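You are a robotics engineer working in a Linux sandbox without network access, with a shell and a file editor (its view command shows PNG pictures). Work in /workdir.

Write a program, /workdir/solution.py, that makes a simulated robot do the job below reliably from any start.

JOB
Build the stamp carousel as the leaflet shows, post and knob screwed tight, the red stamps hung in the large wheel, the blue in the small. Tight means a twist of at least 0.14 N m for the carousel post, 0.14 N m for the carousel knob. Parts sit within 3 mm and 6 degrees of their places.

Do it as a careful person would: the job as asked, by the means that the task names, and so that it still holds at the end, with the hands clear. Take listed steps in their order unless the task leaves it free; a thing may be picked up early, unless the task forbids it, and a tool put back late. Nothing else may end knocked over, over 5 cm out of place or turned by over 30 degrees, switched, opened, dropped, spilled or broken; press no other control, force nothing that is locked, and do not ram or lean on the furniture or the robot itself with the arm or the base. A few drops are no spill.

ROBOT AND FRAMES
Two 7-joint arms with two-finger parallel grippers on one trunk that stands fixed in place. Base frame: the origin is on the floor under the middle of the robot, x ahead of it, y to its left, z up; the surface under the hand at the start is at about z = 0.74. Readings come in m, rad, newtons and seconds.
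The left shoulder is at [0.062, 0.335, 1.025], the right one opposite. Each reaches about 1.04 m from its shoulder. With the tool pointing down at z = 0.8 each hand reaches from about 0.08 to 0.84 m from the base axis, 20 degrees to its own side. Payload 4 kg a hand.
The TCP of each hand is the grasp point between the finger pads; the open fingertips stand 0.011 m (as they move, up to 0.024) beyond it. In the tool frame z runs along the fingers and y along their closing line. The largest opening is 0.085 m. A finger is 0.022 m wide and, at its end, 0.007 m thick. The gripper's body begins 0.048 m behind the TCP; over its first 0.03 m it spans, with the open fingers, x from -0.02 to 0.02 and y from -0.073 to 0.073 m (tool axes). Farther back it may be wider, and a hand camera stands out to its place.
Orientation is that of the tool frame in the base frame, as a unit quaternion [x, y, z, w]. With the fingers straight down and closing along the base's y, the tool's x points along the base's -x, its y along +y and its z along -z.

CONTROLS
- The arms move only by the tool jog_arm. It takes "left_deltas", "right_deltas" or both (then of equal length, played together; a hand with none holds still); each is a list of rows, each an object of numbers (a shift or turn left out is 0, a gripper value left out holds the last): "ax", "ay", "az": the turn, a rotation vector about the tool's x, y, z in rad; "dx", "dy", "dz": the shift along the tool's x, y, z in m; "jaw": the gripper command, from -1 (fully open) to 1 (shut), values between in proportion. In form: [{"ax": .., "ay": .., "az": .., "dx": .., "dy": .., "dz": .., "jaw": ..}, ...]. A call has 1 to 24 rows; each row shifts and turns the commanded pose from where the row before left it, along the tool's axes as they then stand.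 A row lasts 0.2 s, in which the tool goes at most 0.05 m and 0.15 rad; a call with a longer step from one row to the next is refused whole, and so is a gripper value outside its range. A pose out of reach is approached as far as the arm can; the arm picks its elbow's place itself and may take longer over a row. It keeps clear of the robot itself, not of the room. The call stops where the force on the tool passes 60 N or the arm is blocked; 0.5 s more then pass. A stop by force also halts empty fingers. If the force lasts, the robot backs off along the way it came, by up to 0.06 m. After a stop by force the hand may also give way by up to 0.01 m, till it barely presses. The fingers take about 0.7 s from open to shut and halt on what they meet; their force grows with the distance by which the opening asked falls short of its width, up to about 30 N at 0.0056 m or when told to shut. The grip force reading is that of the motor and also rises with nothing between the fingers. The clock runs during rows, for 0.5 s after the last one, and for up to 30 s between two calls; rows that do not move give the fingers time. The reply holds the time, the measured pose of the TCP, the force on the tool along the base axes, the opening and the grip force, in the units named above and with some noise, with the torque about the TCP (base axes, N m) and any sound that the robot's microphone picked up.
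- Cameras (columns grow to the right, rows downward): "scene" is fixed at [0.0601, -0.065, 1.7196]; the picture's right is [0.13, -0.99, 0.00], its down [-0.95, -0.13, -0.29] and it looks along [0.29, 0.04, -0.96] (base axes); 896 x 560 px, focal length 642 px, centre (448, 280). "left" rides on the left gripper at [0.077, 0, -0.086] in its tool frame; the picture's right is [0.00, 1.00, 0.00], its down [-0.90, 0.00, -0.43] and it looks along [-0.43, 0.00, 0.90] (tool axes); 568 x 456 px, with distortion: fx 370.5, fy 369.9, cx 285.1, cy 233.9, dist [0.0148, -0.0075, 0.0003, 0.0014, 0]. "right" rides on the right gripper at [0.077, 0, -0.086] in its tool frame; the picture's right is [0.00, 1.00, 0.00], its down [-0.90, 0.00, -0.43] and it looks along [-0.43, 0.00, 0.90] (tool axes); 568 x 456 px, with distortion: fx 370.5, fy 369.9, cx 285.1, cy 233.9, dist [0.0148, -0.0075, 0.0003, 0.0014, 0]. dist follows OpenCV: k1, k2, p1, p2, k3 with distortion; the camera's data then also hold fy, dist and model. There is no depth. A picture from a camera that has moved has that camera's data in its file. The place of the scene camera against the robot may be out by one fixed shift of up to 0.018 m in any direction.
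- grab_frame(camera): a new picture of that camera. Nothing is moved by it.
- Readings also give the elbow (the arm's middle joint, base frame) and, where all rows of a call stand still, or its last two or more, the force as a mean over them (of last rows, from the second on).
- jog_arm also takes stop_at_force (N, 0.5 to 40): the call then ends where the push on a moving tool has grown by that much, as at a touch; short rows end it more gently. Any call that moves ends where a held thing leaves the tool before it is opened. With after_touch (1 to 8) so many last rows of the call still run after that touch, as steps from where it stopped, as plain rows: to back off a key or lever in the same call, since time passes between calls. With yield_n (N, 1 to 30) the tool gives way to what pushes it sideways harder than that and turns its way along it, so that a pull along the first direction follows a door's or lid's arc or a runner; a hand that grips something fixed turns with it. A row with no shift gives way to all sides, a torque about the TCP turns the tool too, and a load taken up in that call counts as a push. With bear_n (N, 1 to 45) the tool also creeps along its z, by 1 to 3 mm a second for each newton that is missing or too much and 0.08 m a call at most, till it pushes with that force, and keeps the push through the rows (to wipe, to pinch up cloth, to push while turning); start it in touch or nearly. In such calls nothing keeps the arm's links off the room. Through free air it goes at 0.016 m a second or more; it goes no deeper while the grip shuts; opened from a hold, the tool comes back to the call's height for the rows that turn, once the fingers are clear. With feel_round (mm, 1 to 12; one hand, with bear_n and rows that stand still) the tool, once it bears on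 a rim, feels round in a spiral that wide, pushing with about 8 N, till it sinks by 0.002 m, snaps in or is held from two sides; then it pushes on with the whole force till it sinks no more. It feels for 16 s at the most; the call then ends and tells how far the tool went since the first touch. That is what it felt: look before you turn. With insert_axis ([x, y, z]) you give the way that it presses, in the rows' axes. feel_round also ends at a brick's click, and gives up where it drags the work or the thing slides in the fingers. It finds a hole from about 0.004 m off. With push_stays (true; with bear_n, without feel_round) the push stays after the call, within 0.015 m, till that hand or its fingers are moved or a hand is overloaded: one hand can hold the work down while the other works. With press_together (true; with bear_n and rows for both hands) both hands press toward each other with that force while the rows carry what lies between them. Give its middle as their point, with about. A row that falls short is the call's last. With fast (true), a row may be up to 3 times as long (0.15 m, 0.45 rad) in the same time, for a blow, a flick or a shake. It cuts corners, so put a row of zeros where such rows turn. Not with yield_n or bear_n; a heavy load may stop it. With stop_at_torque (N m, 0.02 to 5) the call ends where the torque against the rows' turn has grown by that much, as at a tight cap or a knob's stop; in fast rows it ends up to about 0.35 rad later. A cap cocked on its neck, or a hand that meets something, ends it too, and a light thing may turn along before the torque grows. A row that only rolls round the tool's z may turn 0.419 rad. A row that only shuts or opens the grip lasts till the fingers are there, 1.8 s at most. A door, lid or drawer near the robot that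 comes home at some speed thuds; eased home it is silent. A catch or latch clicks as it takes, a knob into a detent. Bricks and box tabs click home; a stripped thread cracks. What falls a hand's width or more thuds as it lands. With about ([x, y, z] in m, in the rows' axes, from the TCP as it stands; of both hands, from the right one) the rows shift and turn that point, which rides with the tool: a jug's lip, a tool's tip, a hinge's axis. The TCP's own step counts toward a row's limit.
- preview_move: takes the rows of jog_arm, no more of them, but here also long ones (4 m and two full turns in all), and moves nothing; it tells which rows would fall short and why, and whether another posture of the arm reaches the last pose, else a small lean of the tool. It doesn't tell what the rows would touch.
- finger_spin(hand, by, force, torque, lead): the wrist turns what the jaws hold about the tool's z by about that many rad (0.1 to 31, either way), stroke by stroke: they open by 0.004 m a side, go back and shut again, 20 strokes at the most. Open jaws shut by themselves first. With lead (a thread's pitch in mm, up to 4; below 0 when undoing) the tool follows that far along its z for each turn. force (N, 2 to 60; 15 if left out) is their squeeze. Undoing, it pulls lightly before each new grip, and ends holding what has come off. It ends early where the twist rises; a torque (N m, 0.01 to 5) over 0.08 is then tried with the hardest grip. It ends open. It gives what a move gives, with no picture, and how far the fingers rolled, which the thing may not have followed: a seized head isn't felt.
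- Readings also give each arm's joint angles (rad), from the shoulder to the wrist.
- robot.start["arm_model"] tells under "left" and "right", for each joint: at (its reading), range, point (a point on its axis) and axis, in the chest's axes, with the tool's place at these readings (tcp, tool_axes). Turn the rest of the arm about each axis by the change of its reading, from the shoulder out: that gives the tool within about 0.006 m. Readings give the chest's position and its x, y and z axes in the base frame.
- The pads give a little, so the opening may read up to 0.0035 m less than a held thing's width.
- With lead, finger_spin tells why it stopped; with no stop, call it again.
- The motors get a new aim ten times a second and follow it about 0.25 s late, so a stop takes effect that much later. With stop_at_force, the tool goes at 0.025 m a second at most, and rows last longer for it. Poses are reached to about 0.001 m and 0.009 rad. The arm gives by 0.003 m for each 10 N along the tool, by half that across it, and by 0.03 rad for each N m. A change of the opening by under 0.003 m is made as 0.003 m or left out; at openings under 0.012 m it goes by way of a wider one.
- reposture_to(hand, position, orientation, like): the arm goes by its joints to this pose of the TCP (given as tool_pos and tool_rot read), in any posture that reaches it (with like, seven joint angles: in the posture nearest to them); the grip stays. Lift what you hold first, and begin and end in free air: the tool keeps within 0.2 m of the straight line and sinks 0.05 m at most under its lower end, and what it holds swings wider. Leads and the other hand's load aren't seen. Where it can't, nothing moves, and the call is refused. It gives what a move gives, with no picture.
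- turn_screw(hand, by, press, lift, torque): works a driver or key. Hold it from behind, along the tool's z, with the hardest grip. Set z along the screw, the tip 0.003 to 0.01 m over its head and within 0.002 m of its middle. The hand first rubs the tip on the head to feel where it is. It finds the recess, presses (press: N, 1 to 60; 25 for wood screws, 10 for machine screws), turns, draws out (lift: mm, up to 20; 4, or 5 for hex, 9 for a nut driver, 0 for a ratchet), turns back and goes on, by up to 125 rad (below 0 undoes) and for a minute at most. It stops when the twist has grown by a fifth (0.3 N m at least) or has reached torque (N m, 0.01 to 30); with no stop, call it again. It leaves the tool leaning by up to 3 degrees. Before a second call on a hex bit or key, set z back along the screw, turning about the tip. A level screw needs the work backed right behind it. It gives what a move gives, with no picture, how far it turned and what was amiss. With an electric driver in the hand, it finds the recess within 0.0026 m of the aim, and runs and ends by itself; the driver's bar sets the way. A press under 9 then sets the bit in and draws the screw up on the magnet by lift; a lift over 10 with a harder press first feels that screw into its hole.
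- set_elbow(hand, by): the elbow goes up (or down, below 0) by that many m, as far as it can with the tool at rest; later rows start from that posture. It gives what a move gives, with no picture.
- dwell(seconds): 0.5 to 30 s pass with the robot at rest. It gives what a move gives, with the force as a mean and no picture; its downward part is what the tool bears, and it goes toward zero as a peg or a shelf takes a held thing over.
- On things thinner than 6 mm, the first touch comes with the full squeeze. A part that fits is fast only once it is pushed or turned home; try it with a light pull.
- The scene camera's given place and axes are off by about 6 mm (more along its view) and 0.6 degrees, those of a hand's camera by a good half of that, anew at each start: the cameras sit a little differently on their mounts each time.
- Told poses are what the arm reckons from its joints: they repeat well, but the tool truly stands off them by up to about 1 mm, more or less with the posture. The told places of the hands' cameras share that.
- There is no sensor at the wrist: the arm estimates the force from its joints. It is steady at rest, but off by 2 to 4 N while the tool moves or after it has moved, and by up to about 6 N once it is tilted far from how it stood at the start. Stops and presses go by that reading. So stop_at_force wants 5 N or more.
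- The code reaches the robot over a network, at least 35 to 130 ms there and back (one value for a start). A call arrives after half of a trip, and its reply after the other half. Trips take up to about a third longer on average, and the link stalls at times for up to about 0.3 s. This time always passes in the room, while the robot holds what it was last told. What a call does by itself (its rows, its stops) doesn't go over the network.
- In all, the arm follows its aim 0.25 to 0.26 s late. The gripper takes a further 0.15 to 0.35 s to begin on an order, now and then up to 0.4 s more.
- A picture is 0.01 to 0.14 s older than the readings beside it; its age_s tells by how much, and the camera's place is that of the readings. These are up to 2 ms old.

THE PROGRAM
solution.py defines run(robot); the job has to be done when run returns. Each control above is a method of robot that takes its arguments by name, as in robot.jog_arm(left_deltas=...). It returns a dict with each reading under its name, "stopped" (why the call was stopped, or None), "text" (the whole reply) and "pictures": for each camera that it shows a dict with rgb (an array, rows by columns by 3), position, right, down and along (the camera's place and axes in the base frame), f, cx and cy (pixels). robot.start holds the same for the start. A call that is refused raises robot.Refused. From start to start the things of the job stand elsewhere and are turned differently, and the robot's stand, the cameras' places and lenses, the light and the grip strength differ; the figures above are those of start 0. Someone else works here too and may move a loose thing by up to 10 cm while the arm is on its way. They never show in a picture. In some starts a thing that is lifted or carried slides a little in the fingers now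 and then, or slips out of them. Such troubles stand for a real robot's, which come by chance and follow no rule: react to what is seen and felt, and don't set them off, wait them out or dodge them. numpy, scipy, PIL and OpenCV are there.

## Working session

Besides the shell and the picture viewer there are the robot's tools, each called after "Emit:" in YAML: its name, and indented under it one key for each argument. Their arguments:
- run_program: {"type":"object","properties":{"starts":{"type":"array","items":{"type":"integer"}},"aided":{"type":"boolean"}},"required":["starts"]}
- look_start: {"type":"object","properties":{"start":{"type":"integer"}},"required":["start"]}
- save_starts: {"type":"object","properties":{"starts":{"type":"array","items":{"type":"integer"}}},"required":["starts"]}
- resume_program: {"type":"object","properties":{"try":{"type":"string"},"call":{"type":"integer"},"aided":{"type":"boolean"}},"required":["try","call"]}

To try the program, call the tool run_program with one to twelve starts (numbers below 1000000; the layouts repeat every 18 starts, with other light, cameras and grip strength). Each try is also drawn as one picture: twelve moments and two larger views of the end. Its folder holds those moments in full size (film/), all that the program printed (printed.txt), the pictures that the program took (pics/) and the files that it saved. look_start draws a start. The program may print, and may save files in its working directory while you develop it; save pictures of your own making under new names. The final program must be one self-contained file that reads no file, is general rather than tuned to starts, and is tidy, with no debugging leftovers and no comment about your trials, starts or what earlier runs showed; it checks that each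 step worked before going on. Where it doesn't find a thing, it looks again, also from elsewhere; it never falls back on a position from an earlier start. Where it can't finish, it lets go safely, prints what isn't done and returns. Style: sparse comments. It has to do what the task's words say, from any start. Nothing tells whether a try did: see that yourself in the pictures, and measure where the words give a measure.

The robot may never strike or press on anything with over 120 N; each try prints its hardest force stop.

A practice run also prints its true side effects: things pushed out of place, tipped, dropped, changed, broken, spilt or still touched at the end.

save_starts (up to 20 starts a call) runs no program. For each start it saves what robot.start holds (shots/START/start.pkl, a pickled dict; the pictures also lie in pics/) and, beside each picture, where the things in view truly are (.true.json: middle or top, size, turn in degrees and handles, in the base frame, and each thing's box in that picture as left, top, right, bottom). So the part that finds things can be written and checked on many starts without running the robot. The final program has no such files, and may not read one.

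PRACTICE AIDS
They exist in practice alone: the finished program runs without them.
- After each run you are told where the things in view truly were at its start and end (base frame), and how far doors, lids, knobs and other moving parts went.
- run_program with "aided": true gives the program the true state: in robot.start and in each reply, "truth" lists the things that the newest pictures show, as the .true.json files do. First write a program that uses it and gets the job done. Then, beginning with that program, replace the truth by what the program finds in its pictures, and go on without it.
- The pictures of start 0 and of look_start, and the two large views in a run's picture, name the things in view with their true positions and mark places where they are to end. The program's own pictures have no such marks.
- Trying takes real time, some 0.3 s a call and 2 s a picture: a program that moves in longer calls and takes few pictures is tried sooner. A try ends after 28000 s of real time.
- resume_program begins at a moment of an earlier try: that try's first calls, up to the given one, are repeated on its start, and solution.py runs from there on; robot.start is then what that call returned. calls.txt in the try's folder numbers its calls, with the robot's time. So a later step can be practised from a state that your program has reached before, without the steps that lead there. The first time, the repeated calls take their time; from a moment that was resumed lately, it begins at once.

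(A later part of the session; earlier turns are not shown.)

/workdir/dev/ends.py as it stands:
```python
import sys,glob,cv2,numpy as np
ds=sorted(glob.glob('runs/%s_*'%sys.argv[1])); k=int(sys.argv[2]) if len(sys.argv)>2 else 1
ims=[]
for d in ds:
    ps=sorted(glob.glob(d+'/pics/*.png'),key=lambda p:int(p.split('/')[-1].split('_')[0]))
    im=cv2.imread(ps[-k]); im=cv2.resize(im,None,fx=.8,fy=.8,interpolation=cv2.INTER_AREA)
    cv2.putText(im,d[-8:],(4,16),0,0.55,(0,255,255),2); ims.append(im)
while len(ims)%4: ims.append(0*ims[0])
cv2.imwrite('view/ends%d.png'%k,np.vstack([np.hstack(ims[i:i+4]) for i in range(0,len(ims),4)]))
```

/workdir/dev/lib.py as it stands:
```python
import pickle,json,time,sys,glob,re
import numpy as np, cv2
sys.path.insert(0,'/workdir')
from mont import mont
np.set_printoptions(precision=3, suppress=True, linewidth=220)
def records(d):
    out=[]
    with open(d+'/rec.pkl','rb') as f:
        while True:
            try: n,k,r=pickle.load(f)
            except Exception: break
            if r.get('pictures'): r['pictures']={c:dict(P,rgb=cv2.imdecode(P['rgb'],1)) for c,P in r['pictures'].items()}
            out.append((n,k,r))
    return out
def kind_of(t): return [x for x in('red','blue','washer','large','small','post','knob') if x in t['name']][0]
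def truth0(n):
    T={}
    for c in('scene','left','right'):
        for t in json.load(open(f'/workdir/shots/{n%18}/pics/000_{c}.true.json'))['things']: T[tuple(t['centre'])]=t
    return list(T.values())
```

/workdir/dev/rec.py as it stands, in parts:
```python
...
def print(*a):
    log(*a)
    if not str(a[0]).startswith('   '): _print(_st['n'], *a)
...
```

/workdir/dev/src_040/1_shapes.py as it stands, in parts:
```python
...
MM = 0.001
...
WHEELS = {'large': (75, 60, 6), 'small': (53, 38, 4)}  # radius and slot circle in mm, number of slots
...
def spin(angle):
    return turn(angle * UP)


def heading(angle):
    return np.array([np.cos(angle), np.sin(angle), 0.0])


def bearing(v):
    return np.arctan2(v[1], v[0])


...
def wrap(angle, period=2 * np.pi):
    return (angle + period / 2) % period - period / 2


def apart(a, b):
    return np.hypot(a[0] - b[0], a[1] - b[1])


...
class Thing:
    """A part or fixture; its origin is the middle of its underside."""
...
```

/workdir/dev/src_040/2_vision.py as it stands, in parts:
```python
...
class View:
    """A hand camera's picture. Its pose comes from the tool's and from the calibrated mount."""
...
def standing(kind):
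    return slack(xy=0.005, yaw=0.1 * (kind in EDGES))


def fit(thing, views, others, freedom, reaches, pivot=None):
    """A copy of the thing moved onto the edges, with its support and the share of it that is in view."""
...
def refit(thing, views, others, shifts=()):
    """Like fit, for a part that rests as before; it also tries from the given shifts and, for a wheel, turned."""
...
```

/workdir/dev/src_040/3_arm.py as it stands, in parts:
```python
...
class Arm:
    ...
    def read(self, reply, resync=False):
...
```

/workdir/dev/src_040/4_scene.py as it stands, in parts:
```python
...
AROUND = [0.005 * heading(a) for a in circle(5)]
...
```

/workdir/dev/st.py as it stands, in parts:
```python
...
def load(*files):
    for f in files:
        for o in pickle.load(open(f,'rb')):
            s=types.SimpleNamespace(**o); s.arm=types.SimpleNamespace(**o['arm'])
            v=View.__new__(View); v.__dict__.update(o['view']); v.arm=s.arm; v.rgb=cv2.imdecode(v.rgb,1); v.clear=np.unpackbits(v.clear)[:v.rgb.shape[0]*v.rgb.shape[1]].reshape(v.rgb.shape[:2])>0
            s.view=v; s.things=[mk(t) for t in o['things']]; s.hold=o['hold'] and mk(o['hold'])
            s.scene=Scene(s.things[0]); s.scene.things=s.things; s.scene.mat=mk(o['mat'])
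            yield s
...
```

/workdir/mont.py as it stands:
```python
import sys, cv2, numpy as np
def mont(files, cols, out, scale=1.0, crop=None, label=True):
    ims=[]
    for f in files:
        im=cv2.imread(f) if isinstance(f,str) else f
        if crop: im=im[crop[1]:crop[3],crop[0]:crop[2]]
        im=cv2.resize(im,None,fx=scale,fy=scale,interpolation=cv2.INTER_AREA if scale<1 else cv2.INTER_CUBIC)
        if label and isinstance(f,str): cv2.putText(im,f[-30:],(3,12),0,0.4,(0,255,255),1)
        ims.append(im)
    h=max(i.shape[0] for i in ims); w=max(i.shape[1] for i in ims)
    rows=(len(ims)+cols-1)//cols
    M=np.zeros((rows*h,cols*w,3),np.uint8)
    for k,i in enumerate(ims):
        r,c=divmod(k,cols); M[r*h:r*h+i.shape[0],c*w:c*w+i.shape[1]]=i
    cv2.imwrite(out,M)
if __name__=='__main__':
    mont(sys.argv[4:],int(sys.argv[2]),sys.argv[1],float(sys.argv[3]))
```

Emit:
run_program:
  starts: [342,343,344,345,346,347]

```text
start 342: the program ran to its end; ended at 1062 s after 511 calls; force stops 0; side effects: none; picture: runs/041_start342/film.png
truly, at the start (base frame, m): brass washer middle [0.438, -0.185, 0.759], turned -90.0 degrees; large wheel middle [0.471, 0.17, 0.76], turned -90.0 degrees; red knob stamp middle [0.322, 0.313, 0.752], turned 22.0 degrees; red knob stamp middle [0.314, 0.008, 0.78], turned -167.0 degrees; red knob stamp middle [0.261, 0.113, 0.78], turned 114.0 degrees; red knob stamp middle [0.394, 0.294, 0.771], turned -115.0 degrees; red knob stamp middle [0.264, 0.197, 0.78], turned -103.0 degrees; red knob stamp middle [0.276, -0.061, 0.78], turned -23.0 degrees; brass washer middle [0.378, -0.185, 0.759], turned -90.0 degrees; small wheel middle [0.453, -0.285, 0.76], turned 1.0 degrees; blue knob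 stamp middle [0.602, -0.144, 0.751], turned 88.0 degrees; blue knob stamp middle [0.309, -0.218, 0.78], turned 13.0 degrees; blue knob stamp middle [0.287, -0.15, 0.78], turned -148.0 degrees; blue knob stamp middle [0.535, -0.056, 0.78], turned -12.0 degrees; carousel post middle [0.513, -0.18, 0.806], turned 90.0 degrees; carousel knob middle [0.521, 0.06, 0.765], turned 170.0 degrees
truly, at the end (base frame, m): large wheel middle [0.423, -0.041, 0.845], turned -90.0 degrees; red knob stamp middle [0.371, -0.07, 0.826], turned -20.0 degrees; red knob stamp middle [0.372, -0.011, 0.826], turned -167.0 degrees; red knob stamp middle [0.474, -0.071, 0.826], turned 173.0 degrees; red knob stamp middle [0.422, 0.019, 0.826], turned -101.0 degrees; red knob stamp middle [0.475, -0.012, 0.826], turned -117.0 degrees; red knob stamp middle [0.422, -0.1, 0.826], turned -10.0 degrees; small wheel middle [0.423, -0.041, 0.948], turned 0.0 degrees; blue knob stamp middle [0.423, -0.003, 0.929], turned 117.0 degrees; blue knob stamp middle [0.424, -0.078, 0.929], turned -3.0 degrees; blue knob stamp middle [0.386, -0.041, 0.929], turned -163.0 degrees; blue knob stamp middle [0.46, -0.04, 0.929], turned 36.0 degrees; carousel post middle [0.423, -0.041, 0.914], turned 85.0 degrees; carousel knob middle [0.423, -0.041, 0.977], turned 165.0 degrees; folded yellow t-shirt middle [0.413, -0.485, 0.771], turned -89.0 degrees; folded yellow t-shirt middle [0.423, -0.481, 0.75], turned -91.0 degrees
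The carousel is built.

start 343: the program ran to its end; ended at 966 s after 459 calls; force stops 0; side effects: none; picture: runs/041_start343/film.png
truly, at the start (base frame, m): brass washer middle [0.538, -0.185, 0.759], turned -90.0 degrees; large wheel middle [0.563, 0.197, 0.76], turned -2.0 degrees; red knob stamp middle [0.384, 0.289, 0.771], turned -95.0 degrees; red knob stamp middle [0.357, 0.024, 0.78], turned -161.0 degrees; red knob stamp middle [0.65, 0.04, 0.78], turned -165.0 degrees; red knob stamp middle [0.383, 0.213, 0.78], turned 80.0 degrees; red knob stamp middle [0.448, 0.165, 0.78], turned -90.0 degrees; red knob stamp middle [0.432, 0.082, 0.78], turned 120.0 degrees; brass washer middle [0.478, -0.185, 0.759], turned -90.0 degrees; small wheel middle [0.583, -0.275, 0.76], turned -90.0 degrees; blue knob stamp middle [0.62, -0.112, 0.78], turned -125.0 degrees; blue knob stamp middle [0.39, -0.104, 0.78], turned 63.0 degrees; blue knob stamp middle [0.503, -0.253, 0.78], turned -3.0 degrees; blue knob stamp middle [0.318, -0.175, 0.751], turned 91.0 degrees; carousel post middle [0.613, -0.18, 0.806], turned 90.0 degrees; carousel knob middle [0.458, -0.274, 0.765], turned 20.0 degrees
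truly, at the end (base frame, m): large wheel middle [0.523, -0.04, 0.845], turned -30.0 degrees; red knob stamp middle [0.523, 0.019, 0.826], turned -64.0 degrees; red knob stamp middle [0.575, -0.069, 0.826], turned -135.0 degrees; red knob stamp middle [0.471, -0.011, 0.826], turned 124.0 degrees; red knob stamp middle [0.575, -0.01, 0.826], turned 18.0 degrees; blue knob stamp middle [0.56, -0.04, 0.929], turned 38.0 degrees; carousel post middle [0.523, -0.04, 0.914], turned 79.0 degrees; folded yellow t-shirt middle [0.513, -0.484, 0.771], turned -89.0 degrees; folded yellow t-shirt middle [0.523, -0.48, 0.75], turned -91.0 degrees
The carousel is built.

start 344: the program ran to its end; ended at 951 s after 446 calls; force stops 0; side effects: none; picture: runs/041_start344/film.png
truly, at the start (base frame, m): brass washer middle [0.538, -0.235, 0.759], turned -90.0 degrees; large wheel middle [0.571, 0.12, 0.76], turned -90.0 degrees; red knob stamp middle [0.365, 0.195, 0.78], turned 85.0 degrees; red knob stamp middle [0.539, -0.19, 0.78], turned -158.0 degrees; red knob stamp middle [0.61, -0.045, 0.78], turned 104.0 degrees; red knob stamp middle [0.366, 0.246, 0.771], turned -30.0 degrees; red knob stamp middle [0.394, 0.098, 0.78], turned -22.0 degrees; red knob stamp middle [0.388, -0.015, 0.78], turned -167.0 degrees; brass washer middle [0.478, -0.235, 0.759], turned -90.0 degrees; small wheel middle [0.582, -0.341, 0.76], turned -177.0 degrees; blue knob stamp middle [0.394, -0.25, 0.78], turned -60.0 degrees; blue knob stamp middle [0.44, -0.367, 0.78], turned -145.0 degrees; blue knob stamp middle [0.667, -0.173, 0.771], turned 80.0 degrees; blue knob stamp middle [0.492, -0.338, 0.78], turned 74.0 degrees; carousel post middle [0.613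, -0.23, 0.806], turned 90.0 degrees; carousel knob middle [0.456, 0.048, 0.765], turned -153.0 degrees
truly, at the end (base frame, m): large wheel middle [0.523, -0.09, 0.845], turned -89.0 degrees; red knob stamp middle [0.523, -0.031, 0.826], turned 83.0 degrees; red knob stamp middle [0.524, -0.15, 0.826], turned 148.0 degrees; red knob stamp middle [0.47, -0.062, 0.826], turned 60.0 degrees; red knob stamp middle [0.574, -0.061, 0.826], turned -81.0 degrees; red knob stamp middle [0.575, -0.12, 0.826], turned -107.0 degrees; small wheel middle [0.523, -0.09, 0.948], turned -180.0 degrees; blue knob stamp middle [0.56, -0.09, 0.929], turned -49.0 degrees; carousel post middle [0.523, -0.09, 0.914], turned 89.0 degrees; carousel knob middle [0.523, -0.09, 0.977], turned -153.0 degrees; folded yellow t-shirt middle [0.513, -0.534, 0.771], turned -89.0 degrees; folded yellow t-shirt middle [0.523, -0.53, 0.75], turned -91.0 degrees
The carousel is built.

start 345: the program ran to its end; ended at 986 s after 445 calls; force stops 0; side effects: none; picture: runs/041_start345/film.png
truly, at the start (base frame, m): brass washer middle [0.538, -0.085, 0.759], turned -90.0 degrees; large wheel middle [0.571, 0.27, 0.76], turned -90.0 degrees; red knob stamp middle [0.468, 0.299, 0.78], turned 97.0 degrees; red knob stamp middle [0.379, 0.229, 0.78], turned 145.0 degrees; red knob stamp middle [0.428, -0.013, 0.78], turned -155.0 degrees; red knob stamp middle [0.475, 0.393, 0.771], turned -170.0 degrees; red knob stamp middle [0.532, -0.031, 0.78], turned -127.0 degrees; red knob stamp middle [0.63, -0.013, 0.78], turned -158.0 degrees; brass washer middle [0.478, -0.085, 0.759], turned -90.0 degrees; small wheel middle [0.501, -0.195, 0.76], turned 4.0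 degrees; blue knob stamp middle [0.395, 0.112, 0.78], turned -171.0 degrees; blue knob stamp middle [0.394, -0.077, 0.78], turned -46.0 degrees; blue knob stamp middle [0.358, -0.009, 0.78], turned 177.0 degrees; blue knob stamp middle [0.338, -0.23, 0.771], turned 39.0 degrees; carousel post middle [0.613, -0.08, 0.806], turned 90.0 degrees; carousel knob middle [0.636, 0.055, 0.765], turned -36.0 degrees
truly, at the end (base frame, m): large wheel middle [0.523, 0.06, 0.845], turned -91.0 degrees; red knob stamp middle [0.471, 0.09, 0.826], turned 112.0 degrees; red knob stamp middle [0.575, 0.089, 0.826], turned 115.0 degrees; red knob stamp middle [0.47, 0.029, 0.826], turned -142.0 degrees; red knob stamp middle [0.523, 0.119, 0.826], turned -171.0 degrees; red knob stamp middle [0.522, -0.001, 0.826], turned -68.0 degrees; red knob stamp middle [0.573, 0.029, 0.826], turned -112.0 degrees; small wheel middle [0.523, 0.06, 0.948], turned 0.0 degrees; blue knob stamp middle [0.523, 0.097, 0.929], turned 171.0 degrees; blue knob stamp middle [0.56, 0.06, 0.929], turned -134.0 degrees; blue knob stamp middle [0.486, 0.06, 0.929], turned -123.0 degrees; blue knob stamp middle [0.524, 0.023, 0.929], turned 26.0 degrees; carousel post middle [0.523, 0.06, 0.914], turned 86.0 degrees; carousel knob middle [0.523, 0.06, 0.977], turned 38.0 degrees; folded yellow t-shirt middle [0.513, -0.384, 0.771], turned -89.0 degrees; folded yellow t-shirt middle [0.523, -0.38, 0.75], turned -91.0 degrees
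The carousel is built.

start 346: the program ran to its end; ended at 934 s after 441 calls; force stops 0; side effects: none; picture: runs/041_start346/film.png
truly, at the start (base frame, m): brass washer middle [0.438, -0.085, 0.759], turned -90.0 degrees; large wheel middle [0.471, 0.27, 0.76], turned -90.0 degrees; red knob stamp middle [0.339, 0.4, 0.771], turned 138.0 degrees; red knob stamp middle [0.54, 0.077, 0.78], turned 55.0 degrees; red knob stamp middle [0.286, 0.046, 0.78], turned 48.0 degrees; red knob stamp middle [0.284, 0.4, 0.771], turned -12.0 degrees; red knob stamp middle [0.514, 0.154, 0.78], turned -160.0 degrees; red knob stamp middle [0.287, 0.149, 0.78], turned -47.0 degrees; brass washer middle [0.378, -0.085, 0.759], turned -90.0 degrees; small wheel middle [0.442, -0.191, 0.76], turned 5.0 degrees; blue knob stamp middle [0.239, -0.135, 0.771], turned -88.0 degrees; blue knob stamp middle [0.312, -0.09, 0.78], turned 101.0 degrees; blue knob stamp middle [0.32, -0.028, 0.78], turned -91.0 degrees; carousel post middle [0.513, -0.08, 0.806], turned 90.0 degrees; carousel knob middle [0.428, -0.038, 0.765], turned -117.0 degrees; folded yellow t-shirt middle [0.413, -0.385, 0.771], turned -89.0 degrees
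truly, at the end (base frame, m): large wheel middle [0.423, 0.06, 0.845], turned -91.0 degrees; red knob stamp middle [0.422, 0.0, 0.826], turned 31.0 degrees; red knob stamp middle [0.372, 0.031, 0.826], turned -132.0 degrees; small wheel middle [0.423, 0.06, 0.948], turned 2.0 degrees; blue knob stamp middle [0.424, 0.023, 0.929], turned -146.0 degrees; blue knob stamp middle [0.386, 0.059, 0.929], turned -85.0 degrees; blue knob stamp middle [0.46, 0.06, 0.929], turned 39.0 degrees; blue knob stamp middle [0.421, 0.098, 0.929], turned -103.0 degrees; carousel post middle [0.423, 0.06, 0.914], turned 94.0 degrees; carousel knob middle [0.423, 0.06, 0.977], turned -97.0 degrees; folded yellow t-shirt middle [0.413, -0.385, 0.771], turned -89.0 degrees; folded yellow t-shirt middle [0.423, -0.38, 0.75], turned -91.0 degrees
The carousel is built.

start 347: the program ran to its end; ended at 1085 s after 492 calls; force stops 0; side effects: none; picture: runs/041_start347/film.png
truly, at the start (base frame, m): brass washer middle [0.488, -0.035, 0.759], turned -90.0 degrees; large wheel middle [0.513, 0.276, 0.76], turned -174.0 degrees; red knob stamp middle [0.41, 0.446, 0.771], turned 23.0 degrees; red knob stamp middle [0.338, 0.315, 0.78], turned -90.0 degrees; red knob stamp middle [0.393, 0.279, 0.78], turned 44.0 degrees; red knob stamp middle [0.346, 0.407, 0.78], turned -153.0 degrees; red knob stamp middle [0.32, 0.082, 0.78], turned 94.0 degrees; red knob stamp middle [0.638, 0.128, 0.752], turned -86.0 degrees; brass washer middle [0.428, -0.035, 0.759], turned -90.0 degrees; small wheel middle [0.533, -0.125, 0.76], turned -90.0 degrees; blue knob stamp middle [0.3, -0.203, 0.771], turned -4.0 degrees; blue knob stamp middle [0.313, -0.035,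 0.78], turned -76.0 degrees; blue knob stamp middle [0.386, 0.048, 0.78], turned -21.0 degrees; blue knob stamp middle [0.307, -0.139, 0.78], turned -11.0 degrees; carousel post middle [0.563, -0.03, 0.806], turned 90.0 degrees; carousel knob middle [0.381, -0.03, 0.765], turned 98.0 degrees
truly, at the end (base frame, m): large wheel middle [0.473, 0.111, 0.845], turned 146.0 degrees; red knob stamp middle [0.423, 0.144, 0.826], turned 33.0 degrees; red knob stamp middle [0.419, 0.085, 0.826], turned -51.0 degrees; red knob stamp middle [0.526, 0.137, 0.826], turned -4.0 degrees; red knob stamp middle [0.476, 0.171, 0.826], turned -142.0 degrees; red knob stamp middle [0.469, 0.051, 0.826], turned -72.0 degrees; red knob stamp middle [0.522, 0.077, 0.826], turned 142.0 degrees; small wheel middle [0.473, 0.111, 0.948], turned -94.0 degrees; blue knob stamp middle [0.47, 0.074, 0.929], turned -22.0 degrees; blue knob stamp middle [0.435, 0.113, 0.929], turned -6.0 degrees; blue knob stamp middle [0.476, 0.148, 0.929], turned -25.0 degrees; blue knob stamp middle [0.51, 0.108, 0.929], turned -63.0 degrees; carousel post middle [0.473, 0.111, 0.914], turned 74.0 degrees; carousel knob middle [0.473, 0.111, 0.977], turned 96.0 degrees; folded yellow t-shirt middle [0.463, -0.335, 0.771], turned -89.0 degrees; folded yellow t-shirt middle [0.473, -0.33, 0.75], turned -91.0 degrees
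The carousel is built.
```

```bash
cd /workdir && for k in 1 2 3; do python dev/ends.py 041 $k; done; python - <<'E'
import cv2,numpy as np
ims=[cv2.imread('view/ends%d.png'%k) for k in (1,2,3)]
h,w=ims[0].shape[0]//2,ims[0].shape[1]//4
rows=[np.hstack([im[(i//4)*h:(i//4+1)*h,(i%4)*w+70:(i%4+1)*w-70] for i in range(6)]) for im in ims]
cv2.imwrite('view/ends_041.png',np.vstack(rows))
E
ls runs/041_start347/pics | wc -l; ls runs/041_start347/pics | tr '\n' ' ' | sed 's/[0-9]*_[a-z]*.json//g'; cat runs/041_start347/pics/$(ls runs/041_start347/pics | grep json | tail -1)
```

```text
282
 000_left.png  000_right.png  000_scene.png  007_left.png  011_left.png  014_left.png  017_left.png  021_left.png  024_left.png  028_left.png  033_right.png  037_right.png  040_right.png  043_right.png  047_right.png  050_right.png  056_right.png  059_right.png  063_right.png  068_left.png  071_left.png  073_left.png  075_left.png  081_left.png  086_left.png  090_left.png  093_left.png  096_left.png  101_right.png  104_right.png  106_right.png  108_right.png  112_right.png  117_right.png  121_right.png  123_right.png  125_right.png  127_right.png  131_right.png  136_right.png  140_right.png  142_right.png  144_right.png  146_right.png  151_right.png  162_right.png  167_left.png  170_left.png  172_left.png  175_left.png  177_left.png  180_left.png  190_left.png  193_left.png  196_left.png  198_left.png  200_left.png  203_left.png  209_left.png  212_left.png  214_left.png  216_left.png  218_left.png  223_left.png  228_left.png  231_left.png  233_left.png  236_left.png  238_left.png  242_left.png  248_left.png  251_left.png  253_left.png  255_left.png  257_left.png  262_left.png  267_left.png  270_left.png  272_left.png  274_left.png  276_left.png  281_left.png  286_left.png  291_right.png  293_right.png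  295_right.png  297_right.png  301_right.png  307_right.png  310_right.png  312_right.png  314_right.png  316_right.png  319_right.png  353_right.png  356_right.png  358_right.png  360_right.png  362_right.png  365_right.png  375_right.png  378_right.png  381_right.png  383_right.png  385_right.png  387_right.png  391_right.png  400_right.png  403_right.png  405_right.png  407_right.png  409_right.png  413_right.png  418_right.png  423_left.png  425_left.png  427_left.png  429_left.png  433_left.png  438_left.png  441_left.png  443_left.png  445_left.png  447_left.png  452_left.png  457_left.png  460_left.png  462_left.png  464_left.png  466_left.png  470_left.png  476_left.png  479_left.png  481_left.png  483_left.png  485_left.png  489_left.png  532_left.png  537_left.png  540_left.png  543_left.png {"position": [0.4942, 0.1822, 1.1292], "right": [0.9497, -0.3132, 0.0052], "down": [-0.2852, -0.8577, 0.4278], "along": [-0.1295, -0.4077, -0.9039], "f": 370.5, "cx": 285.1, "cy": 233.9, "fy": 369.9, "dist": [0.0148, -0.0075, 0.0003, 0.0014, 0], "model": "radial", "age_s": 0.099}
```

View /workdir/view/ends_041.png

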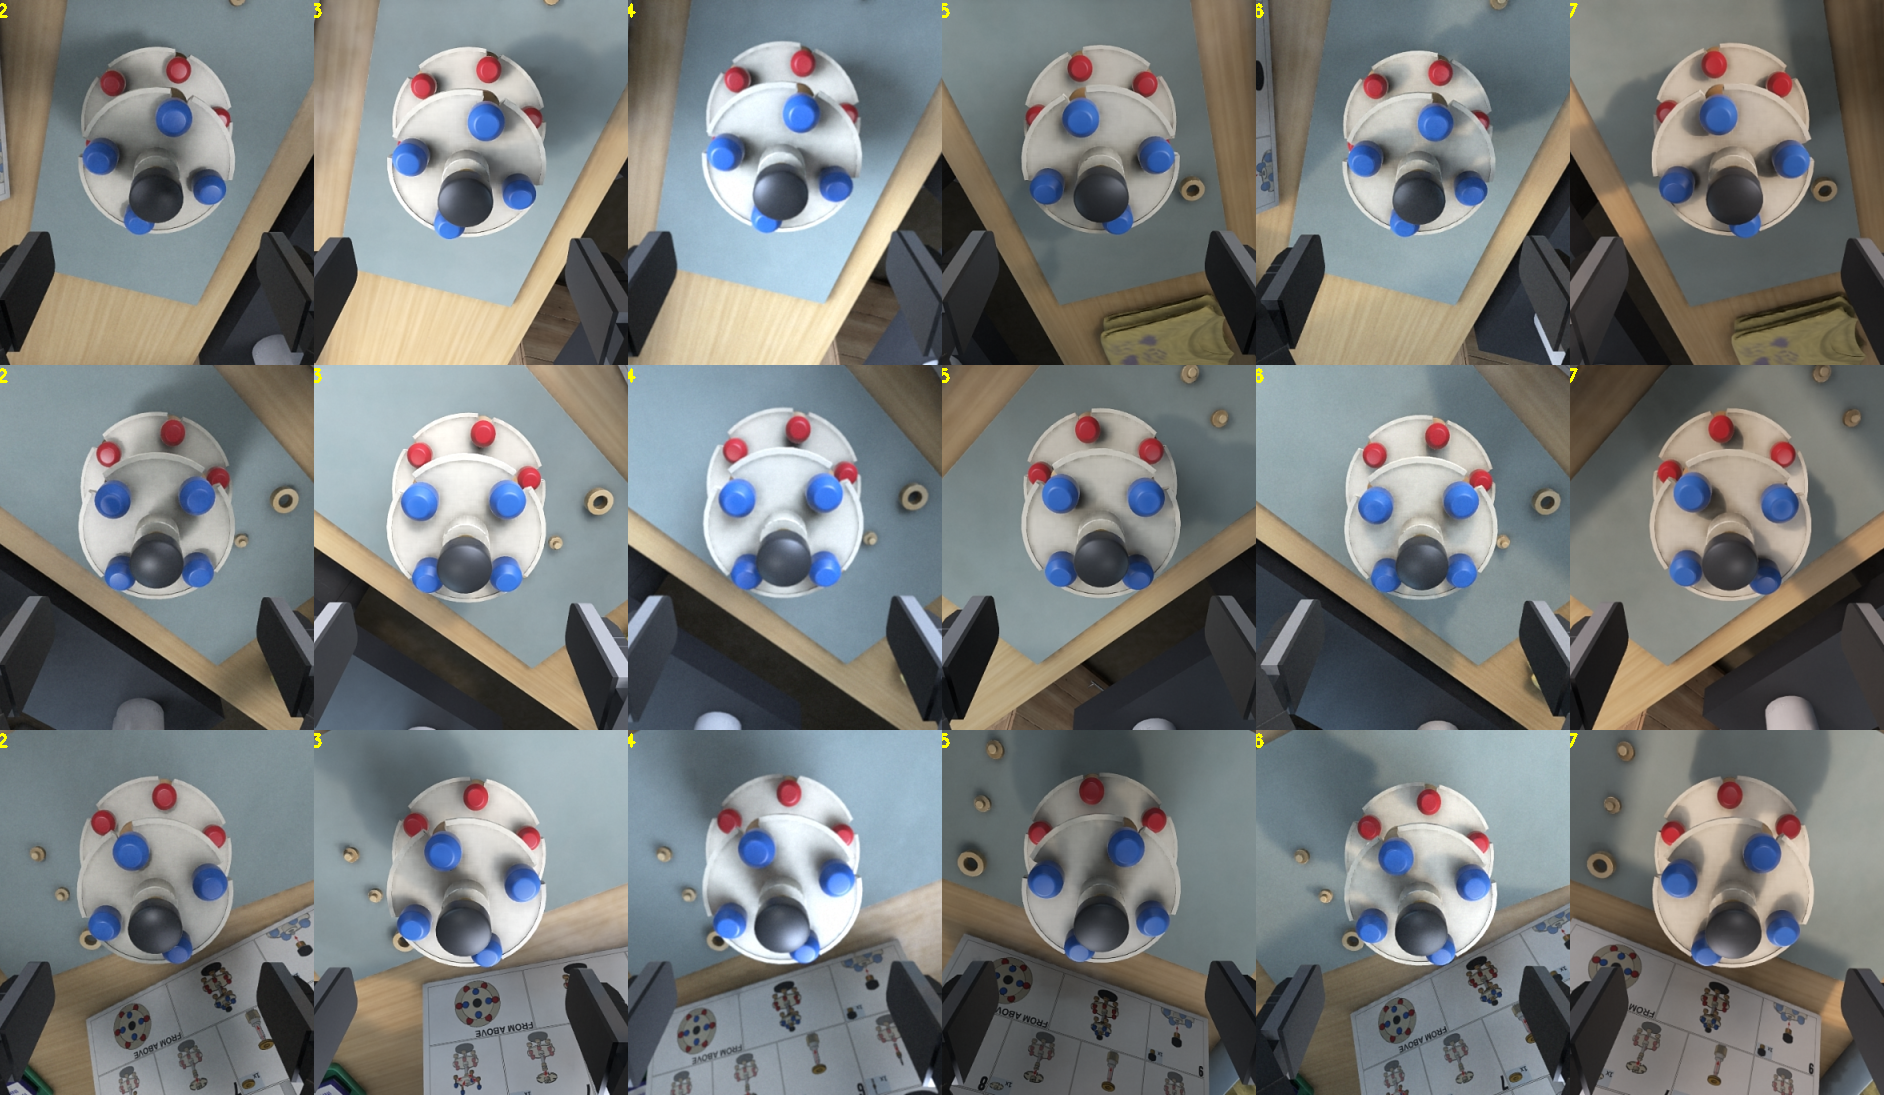

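```bash
cd /workdir && cat > dev/t_yaw.py <<'E'
exec(open('dev/lib.py').read())
exec(''.join(open(f).read() for f in sorted(glob.glob('src/[1-4]*.py'))))
d=sys.argv[1]; c=np.array(list(map(float,sys.argv[2:4])))
def view(p):
    J=json.load(open(p[:-3]+'json')); J['rgb']=cv2.imread(p)[...,::-1].copy()
    ax=Rotation.from_matrix(np.array([J[k] for k in('right','down','along')])).as_matrix()
    mount=(np.array([.077,0,-.086]),np.array([[0,1,0],[-.9026,0,-.4305],[-.4305,0,.9026]]))
    R=ax.T@mount[1]
    class A: pass
    a=A(); a.R=R; a.p=np.array(J['position'])-R@mount[0]; a.opening=.04; a.eye=np.zeros(6); a.mount=mount
    return View(J,a)
for p in sorted(glob.glob(d+'/pics/*.png')):
    if 'scene' in p: continue
    v=view(p); out=[]
    for kind,z in (('large',.834),('small',.938)):
        t=refit(Thing(kind,np.r_[c,z],spin(np.pi/2)),[v],[],AROUND)
        if t.support>.42 and t.shown>.3: out.append((kind,round(np.degrees(wrap(t.yaw-np.pi/2,2*np.pi/WHEELS[kind][2])),1),round(float(t.support),2)))
    m=fit(Thing('mat',np.r_[c[0]-.02,c[1],.749]),[v],[],standing('mat'),(12,8,5,3))
    if out or int(p.split('/')[-1][:3])<55: print(p.split('/')[-1],*[(a,float(b),s) for a,b,s in out],'mat',round(np.degrees(m.yaw),1),round(m.support,2))
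E
python dev/t_yaw.py runs/041_start347 0.473 0.111
```

```text
000_left.png mat -0.4 0.85
000_right.png mat -0.3 0.77
007_left.png mat -0.3 0.78
011_left.png mat -0.4 0.67
014_left.png mat -0.4 0.72
017_left.png mat -0.4 0.79
021_left.png mat -0.4 0.67
024_left.png mat -1.0 0.57
028_left.png mat 0.4 0.51
033_right.png mat -0.2 0.64
037_right.png mat -0.2 0.71
040_right.png mat -0.2 0.78
043_right.png mat 0.0 0.75
047_right.png mat 0.9 0.45
050_right.png mat -1.3 0.37
190_left.png ('large', 1.3, 0.56) mat -0.5 0.48
203_left.png ('large', -2.1, 0.53) mat -0.2 0.48
209_left.png ('large', 0.2, 0.57) mat -0.3 0.45
223_left.png ('large', 1.5, 0.54) mat 0.2 0.32
228_left.png ('large', -4.1, 0.58) mat -0.5 0.56
242_left.png ('large', 2.3, 0.56) mat -0.5 0.37
248_left.png ('large', 0.8, 0.56) mat -0.5 0.57
262_left.png ('large', -0.9, 0.56) mat -0.3 0.51
267_left.png ('large', -1.1, 0.57) mat -0.3 0.65
281_left.png ('large', 1.2, 0.5) mat -0.5 0.46
286_left.png ('large', -1.3, 0.53) mat -0.4 0.48
301_right.png ('large', -2.5, 0.56) mat -0.1 0.52
307_right.png ('large', -1.0, 0.67) mat -0.1 0.64
319_right.png ('large', -4.3, 0.46) mat 1.1 0.34
353_right.png ('large', 3.1, 0.51) mat -0.1 0.54
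365_right.png ('large', 3.4, 0.54) mat -1.4 0.43
375_right.png ('large', -4.9, 0.51) mat -0.0 0.63
378_right.png ('large', 3.3, 0.51) mat -0.9 0.47
400_right.png ('small', 13.2, 0.5) mat -1.3 0.4
413_right.png ('small', -2.0, 0.49) mat 1.3 0.34
418_right.png ('small', -0.7, 0.57) mat -0.3 0.49
433_left.png ('small', 0.6, 0.58) mat -0.4 0.49
438_left.png ('small', -0.8, 0.58) mat 0.4 0.57
452_left.png ('small', 0.6, 0.56) mat -0.5 0.71
457_left.png ('small', 1.7, 0.54) mat -0.5 0.76
470_left.png ('small', -1.8, 0.55) mat -0.4 0.8
476_left.png ('small', 5.7, 0.55) mat -0.4 0.63
489_left.png ('small', 7.8, 0.43) mat -0.8 0.64
532_left.png ('small', -7.5, 0.43) mat -0.0 0.74
543_left.png ('small', -7.4, 0.44) mat 0.1 0.7
```

```bash
cd /workdir && cat > dev/t_yaw2.py <<'E'
exec(open('dev/t_yaw.py').read().split('for p in sorted')[0])
for p in sorted(glob.glob(d+'/pics/*.png')):
    if int(p.split('/')[-1][:3])<270: continue
    v=view(p); out=[]
    for kind,z,r,n in (('red',.795,60,6),('blue',.898,38,4)):
        a=[]
        for k in range(n):
            ang=np.pi/2+2*np.pi*k/n
            t=refit(Thing(kind,np.r_[c,z]+r*MM*heading(ang)),[v],[Thing('small',np.r_[c,.937])]*(kind=='red' and int(p.split('/')[-1][:3])>390),AROUND)
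            if t.support>.45 and t.shown>.5 and abs(apart(t.o,c)/MM-r)<4: a.append(float(round(np.degrees(wrap(bearing(t.o[:2]-c)-ang)),1)))
        if a: out.append((kind,a))
    if out: print(p.split('/')[-1],*out)
E
python dev/t_yaw2.py runs/041_start347 0.473 0.111; grep -n spin runs/041_start347/calls.txt | tr '\n' ';'
```

```text
281_left.png ('red', [-1.7])
286_left.png ('red', [-1.2, -0.2, 1.7])
301_right.png ('red', [-4.0, 4.0])
307_right.png ('red', [-1.9, 0.1, 2.9])
319_right.png ('red', [-2.9, -2.1, 0.2, 1.2, -1.1])
353_right.png ('red', [-0.7, -1.6, -1.9, 0.8, 0.5, 0.7])
365_right.png ('red', [-0.0, -1.0, -1.9, 0.1, 0.7])
375_right.png ('red', [0.4, -1.2, -2.4, -0.2, 1.3])
378_right.png ('red', [-0.4, -1.1, -2.2, -0.2, 1.0])
391_right.png ('red', [-0.1, -1.3])
400_right.png ('red', [0.3, -1.0])
418_right.png ('blue', [3.6])
438_left.png ('blue', [4.9, -6.8])
452_left.png ('blue', [-4.3])
457_left.png ('blue', [-3.2, 6.0])
470_left.png ('blue', [4.6, -7.6])
476_left.png ('blue', [4.0, -6.4, 0.0])
489_left.png ('red', [-6.1]) ('blue', [4.8, -7.3])
532_left.png ('red', [-5.9, -6.2]) ('blue', [-7.2, -0.9, -8.0])
537_left.png ('red', [-7.6, -7.7]) ('blue', [-0.1, -5.5, -10.2])
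540_left.png ('red', [-9.2]) ('blue', [-1.6, -8.1, -10.7])
543_left.png ('red', [-6.2, -4.8]) ('blue', [-7.5, -3.1, -5.9])
290:290 477.2 s finger_spin;292:292 492.1 s finger_spin;294:294 506.8 s finger_spin;296:296 521.7 s finger_spin;298:298 536.7 s finger_spin;300:300 551.7 s finger_spin;302:302 566.4 s finger_spin;304:304 581.0 s finger_spin;306:306 602.8 s finger_spin;308:308 618.5 s finger_spin;450:450 846.9 s finger_spin;452:452 861.8 s finger_spin;454:454 876.5 s finger_spin;456:456 891.1 s finger_spin;458:458 906.3 s finger_spin;460:460 921.2 s finger_spin;462:462 935.9 s finger_spin;464:464 950.5 s finger_spin;466:466 965.5 s finger_spin;468:468 980.4 s finger_spin;470:470 995.0 s finger_spin;472:472 1009.6 s finger_spin;474:474 1024.3 s finger_spin;476:476 1042.7 s finger_spin;478:478 1058.7 s finger_spin;
```

```bash
cd /workdir && cat dev/finals.py | head -40; python dev/finals.py 036 | cut -c1-200; python dev/finals.py 032 | cut -c1-200;  python dev/finals.py 031 | cut -c1-200; grep spun runs/036_start163/log.txt | tail -4 | cut -c1-300
```

```text
exec(open('dev/lib.py').read())
import glob
for d in sorted(glob.glob('runs/%s_*'%sys.argv[1])):
    R=records(d); seen={}
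    idx=[i for i,(n,k,r) in enumerate(R) if n=='grab_frame'][-3:]
    for i in range(idx[0],len(R)):
        tr=R[i][2].get('truth') or []
        if isinstance(tr,dict): tr=tr.get('things',tr)
        for t in tr:
            key=next((k for k in seen if k[0]==t['name'] and np.linalg.norm(np.subtract(k[1],t['centre']))<0.008),(t['name'],tuple(t['centre'])))
            seen[key]=t
    T=list(seen.values()); out=[]
    for wn,sn,r,n in (('large wheel','red knob stamp',.06,6),('small wheel','blue knob stamp',.038,4)):
        w=next(t for t in T if t['name']==wn); y=w[[x for x in w if 'turn' in x or 'yaw' in x][0]]
        S=np.array([t['centre'] for t in T if t['name']==sn]); e=[]
        for yy in (y,-90):
            P=np.array([w['centre'][:2]+r*np.array([np.cos(a),np.sin(a)]) for a in np.radians(yy)+np.arange(n)*2*np.pi/n])
            e.append(np.linalg.norm(S[:,None,:2]-P,axis=2).min(1).max()*1000)
        out.append('%s drift %+3.0f n %d z %s in-wheel %.1f nominal %.1f'%(wn[:5],(y+90+180/n)%(360/n)-180/n,len(S),sorted(set(S[:,2].tolist())),*e))
    print(d[-8:],' | '.join(out),[ (t['name'][-4:],t['centre'][2]) for t in T if t['name'][-4:] in('post','knob','sher')])
start163 large drift  -1 n 6 z [0.826] in-wheel 1.2 nominal 2.3 | small drift  +1 n 4 z [0.929] in-wheel 1.0 nominal 1.4 [('sher', 0.831), ('sher', 0.935), ('post', 0.914), ('knob', 0.977)]
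start171 large drift  +0 n 6 z [0.826] in-wheel 2.2 nominal 2.2 | small drift  -2 n 4 z [0.929] in-wheel 1.6 nominal 1.4 [('sher', 0.831), ('sher', 0.935), ('post', 0.914), ('knob', 0.977)]
start173 large drift  -1 n 6 z [0.826] in-wheel 1.2 nominal 2.0 | small drift  +1 n 4 z [0.929] in-wheel 1.2 nominal 1.4 [('sher', 0.831), ('sher', 0.935), ('post', 0.914), ('knob', 0.977)]
start174 large drift  +0 n 6 z [0.826] in-wheel 1.0 nominal 1.0 | small drift  +0 n 4 z [0.929] in-wheel 1.4 nominal 1.4 [('sher', 0.831), ('sher', 0.935), ('post', 0.914), ('knob', 0.977)]
start175 large drift  -1 n 6 z [0.826] in-wheel 2.3 nominal 1.4 | small drift  -1 n 4 z [0.929] in-wheel 1.7 nominal 2.2 [('sher', 0.935), ('sher', 0.831), ('post', 0.914), ('knob', 0.977)]
start176 large drift  +0 n 6 z [0.826] in-wheel 1.4 nominal 1.4 | small drift  +1 n 4 z [0.929] in-wheel 1.2 nominal 1.4 [('sher', 0.935), ('sher', 0.831), ('post', 0.914), ('knob', 0.977)]
start177 large drift  +1 n 6 z [0.826] in-wheel 1.2 nominal 2.2 | small drift  +1 n 4 z [0.929] in-wheel 1.7 nominal 2.2 [('sher', 0.831), ('sher', 0.935), ('post', 0.914), ('knob', 0.977)]
start178 large drift  -2 n 6 z [0.826] in-wheel 1.5 nominal 3.2 | small drift  -3 n 4 z [0.929] in-wheel 1.4 nominal 3.0 [('sher', 0.935), ('sher', 0.831), ('post', 0.914), ('knob', 0.977)]
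start179 large drift  -2 n 6 z [0.826] in-wheel 1.5 nominal 3.2 | small drift  +0 n 4 z [0.929] in-wheel 1.4 nominal 1.4 [('sher', 0.935), ('sher', 0.831), ('post', 0.914), ('knob', 0.977)]
start181 large drift  +0 n 6 z [0.826] in-wheel 1.4 nominal 1.4 | small drift  +1 n 4 z [0.929] in-wheel 1.2 nominal 1.4 [('sher', 0.831), ('sher', 0.935), ('post', 0.914), ('knob', 0.977)]
start189 large drift  +0 n 6 z [0.826] in-wheel 1.0 nominal 1.0 | small drift  -1 n 4 z [0.929] in-wheel 1.7 nominal 2.2 [('sher', 0.831), ('sher', 0.935), ('post', 0.914), ('knob', 0.977)]
start207 large drift  +1 n 6 z [0.826] in-wheel 1.7 nominal 2.2 | small drift  +0 n 4 z [0.929] in-wheel 1.4 nominal 1.4 [('sher', 0.831), ('sher', 0.935), ('post', 0.914), ('knob', 0.977)]
start154 large drift  +0 n 6 z [0.826] in-wheel 1.4 nominal 1.4 | small drift  -1 n 4 z [0.929] in-wheel 1.7 nominal 2.2 [('sher', 0.935), ('sher', 0.831), ('post', 0.914), ('knob', 0.977)]
start155 large drift  +0 n 6 z [0.826] in-wheel 1.4 nominal 1.4 | small drift  +1 n 4 z [0.929] in-wheel 1.2 nominal 1.4 [('sher', 0.831), ('sher', 0.935), ('post', 0.914), ('knob', 0.977)]
start157 large drift  +0 n 6 z [0.826] in-wheel 1.4 nominal 1.4 | small drift  +0 n 4 z [0.929] in-wheel 1.4 nominal 1.4 [('sher', 0.935), ('sher', 0.831), ('post', 0.914), ('knob', 0.977)]
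start159 large drift  +0 n 6 z [0.826] in-wheel 1.4 nominal 1.4 | small drift  +1 n 4 z [0.929] in-wheel 1.7 nominal 2.2 [('sher', 0.831), ('sher', 0.935), ('post', 0.914), ('knob', 0.977)]
start160 large drift  +0 n 6 z [0.826] in-wheel 1.4 nominal 1.4 | small drift  -1 n 4 z [0.929] in-wheel 1.2 nominal 1.0 [('sher', 0.935), ('sher', 0.831), ('post', 0.914), ('knob', 0.977)]
start161 large drift  +0 n 6 z [0.826] in-wheel 1.4 nominal 1.4 | small drift  +0 n 4 z [0.929] in-wheel 1.4 nominal 1.4 [('sher', 0.935), ('sher', 0.831), ('post', 0.914), ('knob', 0.977)]
start162 large drift  +0 n 6 z [0.826] in-wheel 1.4 nominal 1.4 | small drift  +0 n 4 z [0.929] in-wheel 2.2 nominal 2.2 [('sher', 0.831), ('sher', 0.935), ('post', 0.914), ('knob', 0.977)]
start164 large drift  -1 n 6 z [0.826] in-wheel 2.0 nominal 2.2 | small drift  +2 n 4 z [0.929] in-wheel 1.6 nominal 2.2 [('sher', 0.831), ('sher', 0.935), ('post', 0.914), ('knob', 0.977)]
start165 large drift  -2 n 6 z [0.826] in-wheel 2.2 nominal 3.6 | small drift  +0 n 4 z [0.929] in-wheel 1.4 nominal 1.4 [('sher', 0.935), ('sher', 0.831), ('post', 0.914), ('knob', 0.977)]
start167 large drift  +0 n 6 z [0.826] in-wheel 1.0 nominal 1.0 | small drift  +0 n 4 z [0.929] in-wheel 1.4 nominal 1.4 [('sher', 0.935), ('sher', 0.831), ('post', 0.914), ('knob', 0.977)]
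start168 large drift  -1 n 6 z [0.826] in-wheel 1.2 nominal 2.0 | small drift  +1 n 4 z [0.929] in-wheel 1.2 nominal 1.4 [('sher', 0.935), ('sher', 0.831), ('post', 0.914), ('knob', 0.977)]
start171 large drift  -1 n 6 z [0.826] in-wheel 1.5 nominal 2.3 | small drift  -2 n 4 z [0.929] in-wheel 1.2 nominal 2.2 [('sher', 0.831), ('sher', 0.935), ('post', 0.914), ('knob', 0.977)]
start142 large drift  -4 n 6 z [0.826] in-wheel 2.0 nominal 4.2 | small drift  -1 n 4 z [0.929] in-wheel 1.3 nominal 2.0 [('sher', 0.935), ('sher', 0.831), ('post', 0.914), ('knob', 0.977)]
start143 large drift  +4 n 6 z [0.826] in-wheel 1.3 nominal 4.5 | small drift  +1 n 4 z [0.929] in-wheel 1.2 nominal 1.0 [('sher', 0.935), ('sher', 0.831), ('post', 0.914), ('knob', 0.977)]
start144 large drift  +1 n 6 z [0.826] in-wheel 1.0 nominal 2.0 | small drift  +1 n 4 z [0.929] in-wheel 1.2 nominal 1.4 [('sher', 0.831), ('sher', 0.935), ('post', 0.914), ('knob', 0.977)]
start145 large drift  -2 n 6 z [0.826] in-wheel 1.2 nominal 2.3 | small drift  +0 n 4 z [0.929] in-wheel 1.4 nominal 1.4 [('sher', 0.831), ('sher', 0.935), ('post', 0.914), ('knob', 0.977)]
start146 large drift  -4 n 6 z [0.826] in-wheel 2.0 nominal 6.1 | small drift  +0 n 4 z [0.929] in-wheel 1.4 nominal 1.4 [('sher', 0.831), ('sher', 0.935), ('post', 0.914), ('knob', 0.977)]
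start147 large drift  -1 n 6 z [0.826] in-wheel 1.7 nominal 2.0 | small drift  +0 n 4 z [0.929] in-wheel 1.4 nominal 1.4 [('sher', 0.935), ('sher', 0.831), ('post', 0.914), ('knob', 0.977)]
start148 large drift  -1 n 6 z [0.826] in-wheel 1.5 nominal 2.2 | small drift  +0 n 4 z [0.929] in-wheel 1.4 nominal 1.4 [('sher', 0.831), ('sher', 0.935), ('post', 0.914), ('knob', 0.977)]
start149 large drift  -2 n 6 z [0.826] in-wheel 1.5 nominal 3.2 | small drift  -2 n 4 z [0.929] in-wheel 1.6 nominal 1.4 [('sher', 0.935), ('sher', 0.831), ('post', 0.914), ('knob', 0.977)]
start150 large drift  -5 n 6 z [0.826] in-wheel 1.4 nominal 6.3 | small drift  +2 n 4 z [0.929] in-wheel 1.3 nominal 2.2 [('sher', 0.935), ('sher', 0.831), ('post', 0.914), ('knob', 0.977)]
start151 large drift  -1 n 6 z [0.826] in-wheel 1.5 nominal 2.0 | small drift  +0 n 4 z [0.929] in-wheel 1.4 nominal 1.4 [('sher', 0.935), ('sher', 0.831), ('post', 0.914), ('knob', 0.977)]
start152 large drift  +0 n 6 z [0.826] in-wheel 2.0 nominal 2.0 | small drift  +2 n 4 z [0.929] in-wheel 1.2 nominal 2.2 [('sher', 0.831), ('sher', 0.935), ('post', 0.914), ('knob', 0.977)]
start153 large drift  +1 n 6 z [0.826] in-wheel 1.4 nominal 2.2 | small drift  +0 n 4 z [0.929] in-wheel 1.4 nominal 1.4 [('sher', 0.831), ('sher', 0.935), ('post', 0.914), ('knob', 0.977)]
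 434  904    spun 3.002 2 [ 0.523 -0.04   1.   ] 0.0445 None
 436  919    spun 3.002 2 [ 0.523 -0.04   1.003] 0.0441 None
 438  942    spun 2.391 3 [ 0.523 -0.04   1.002] 0.0441 the twist at the wrist rose to the torque asked for
 440  958    spun 0.017 2 [ 0.523 -0.04   1.001] 0.0445 the twist at the wrist rose to the torque asked for
```

```bash
cd /workdir && cat > dev/t_turn.py <<'E'
import pickle,glob,sys,numpy as np
for d in sorted(g for p in sys.argv[1:] for g in glob.glob('runs/%s_*'%p)):
    R=[]
    with open(d+'/rec.pkl','rb') as f:
        while True:
            try: n,k,r=pickle.load(f)
            except Exception: break
            if isinstance(r,dict): r.pop('pictures',None); R.append((n,k,r))
    def state(rng):
        s={}
        for i in rng:
            tr=R[i][2].get('truth') or []
            if isinstance(tr,dict): tr=tr.get('things',tr)
            if R[i][0]!='grab_frame': continue
            for t in tr:
                if t['name'] in('large wheel','small wheel','carousel post'): s.setdefault(t['name'],t[[x for x in t if 'turn' in x or 'yaw' in x][0]])
        return s
    sp=[i for i,x in enumerate(R) if x[0]=='finger_spin']
    cut=int(np.argmax(np.diff(sp)))
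    out=[]
    for grp in(sp[:cut+1],sp[cut+1:]):
        a=state(range(grp[0],0,-1)); b=state(range(grp[-1],min(len(R),grp[-1]+(8 if grp[0]==sp[0] else 99))))
        out.append(' '.join('%s%+.0f'%(k.replace('carousel ','')[0],(b[k]-a[k]+180)%360-180) for k in b if k in a and not(k.endswith('post') and grp[0]==sp[0]))+' rolled '+str([round(R[i][2].get('fingers rolled',0),2) for i in grp[-2:]]))
    print(d[-8:],'post:',out[0],'| knob:',out[1])
E
python dev/t_turn.py 036 032 031
```

```text
start142 post: l+0 s+0 rolled [1.61, 0.02] | knob: l-1 s+0 p+1 rolled [0.56, 0.04]
start143 post: l+0 s+0 rolled [1.97, 0.28] | knob: l+0 s+0 p+0 rolled [0.38, 0.02]
start144 post: l+0 s+0 rolled [1.62, 0.02] | knob: l-1 s+0 p+0 rolled [2.39, 0.04]
start145 post: l-1 s+0 rolled [1.99, 0.3] | knob: l+0 s+0 p+0 rolled [2.37, 0.04]
start146 post: l+0 s+0 rolled [2.01, 0.04] | knob: l+0 s+0 p+0 rolled [2.39, 0.04]
start147 post: l+0 s+0 rolled [1.62, 0.02] | knob: l+0 s+0 p+0 rolled [0.54, 0.04]
start148 post: l+0 s+0 rolled [1.61, 0.0] | knob: l+0 s+0 p+0 rolled [2.39, 0.04]
start149 post: l+0 s+0 rolled [1.61, 0.02] | knob: l-2 s-2 p-3 rolled [0.56, 0.04]
start150 post: l+0 s+0 rolled [2.01, 0.17] | knob: l+0 s+0 p+0 rolled [2.39, 0.04]
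start151 post: l+0 s+0 rolled [0.04, 0.28] | knob: l-1 s+1 p+0 rolled [0.38, 0.04]
start152 post: l-1 s+0 rolled [1.99, 0.17] | knob: l+0 s+0 p+0 rolled [2.39, 0.02]
start153 post: l-1 s+0 rolled [1.61, 0.04] | knob: l+0 s+0 p+0 rolled [0.54, 0.02]
start154 post: l+0 s+0 rolled [0.02, 0.02] | knob: l+0 s+1 p+1 rolled [0.54, 0.04]
start155 post: l+0 s+0 rolled [1.99, 0.0] | knob: l+0 s+0 p+1 rolled [2.39, 0.04]
start157 post: l+0 s+0 rolled [1.61, 0.04] | knob: l+0 s+1 p+0 rolled [0.37, 0.04]
start159 post: l+0 s+0 rolled [1.97, 0.04] | knob: l-1 s+0 p+0 rolled [2.37, 0.04]
start160 post: l+0 s+0 rolled [1.61, 0.02] | knob: l+0 s+0 p+0 rolled [0.54, 0.02]
start161 post: l+0 s+0 rolled [0.51, 0.28] | knob: l+0 s+0 p+0 rolled [2.39, 0.04]
start162 post: l+0 s+0 rolled [1.99, 0.0] | knob: l+0 s+0 p+0 rolled [2.39, 0.02]
start164 post: l-1 s+0 rolled [0.51, 0.04] | knob: l+0 s+1 p+1 rolled [2.39, 0.02]
start165 post: l-1 s+0 rolled [1.61, 0.02] | knob: l+0 s+1 p+0 rolled [0.54, 0.02]
start167 post: l+0 s+0 rolled [0.51, 0.19] | knob: l+0 s+0 p+1 rolled [0.38, 0.04]
start168 post: l+0 s+0 rolled [0.51, 0.0] | knob: l+0 s+0 p+1 rolled [2.39, 0.04]
start171 post: l+0 s+0 rolled [1.99, 0.28] | knob: l-1 s-1 p-1 rolled [0.19, 0.04]
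start163 post: l+0 s+0 rolled [1.99, 0.28] | knob: l+0 s+0 p+0 rolled [2.39, 0.02]
start171 post: l+0 s+0 rolled [1.99, 0.26] | knob: l-1 s+0 p+0 rolled [0.54, 0.04]
start173 post: l+0 s+0 rolled [0.51, 0.28] | knob: l+0 s+1 p+0 rolled [2.39, 0.04]
start174 post: l-1 s+0 rolled [0.51, 0.04] | knob: l+0 s+1 p+1 rolled [0.38, 0.04]
start175 post: l+0 s+0 rolled [1.61, 0.02] | knob: l-1 s+0 p+0 rolled [0.56, 0.02]
start176 post: l-1 s+0 rolled [0.04, 0.04] | knob: l+0 s+1 p+1 rolled [2.39, 0.04]
start177 post: l+0 s+0 rolled [1.61, 0.02] | knob: l+0 s+0 p+0 rolled [2.39, 0.04]
start178 post: l+0 s+0 rolled [1.61, 0.04] | knob: l-2 s-3 p-4 rolled [0.38, 0.04]
start179 post: l+0 s+0 rolled [0.51, 0.28] | knob: l+0 s+0 p+0 rolled [2.39, 0.04]
start181 post: l+0 s+0 rolled [0.51, 0.02] | knob: l+0 s+1 p+0 rolled [2.39, 0.04]
start189 post: l-1 s+0 rolled [1.61, 0.02] | knob: l+0 s-1 p-1 rolled [0.56, 0.04]
start207 post: l+0 s+0 rolled [2.25, 0.3] | knob: l+0 s+1 p+0 rolled [0.54, 0.04]
```

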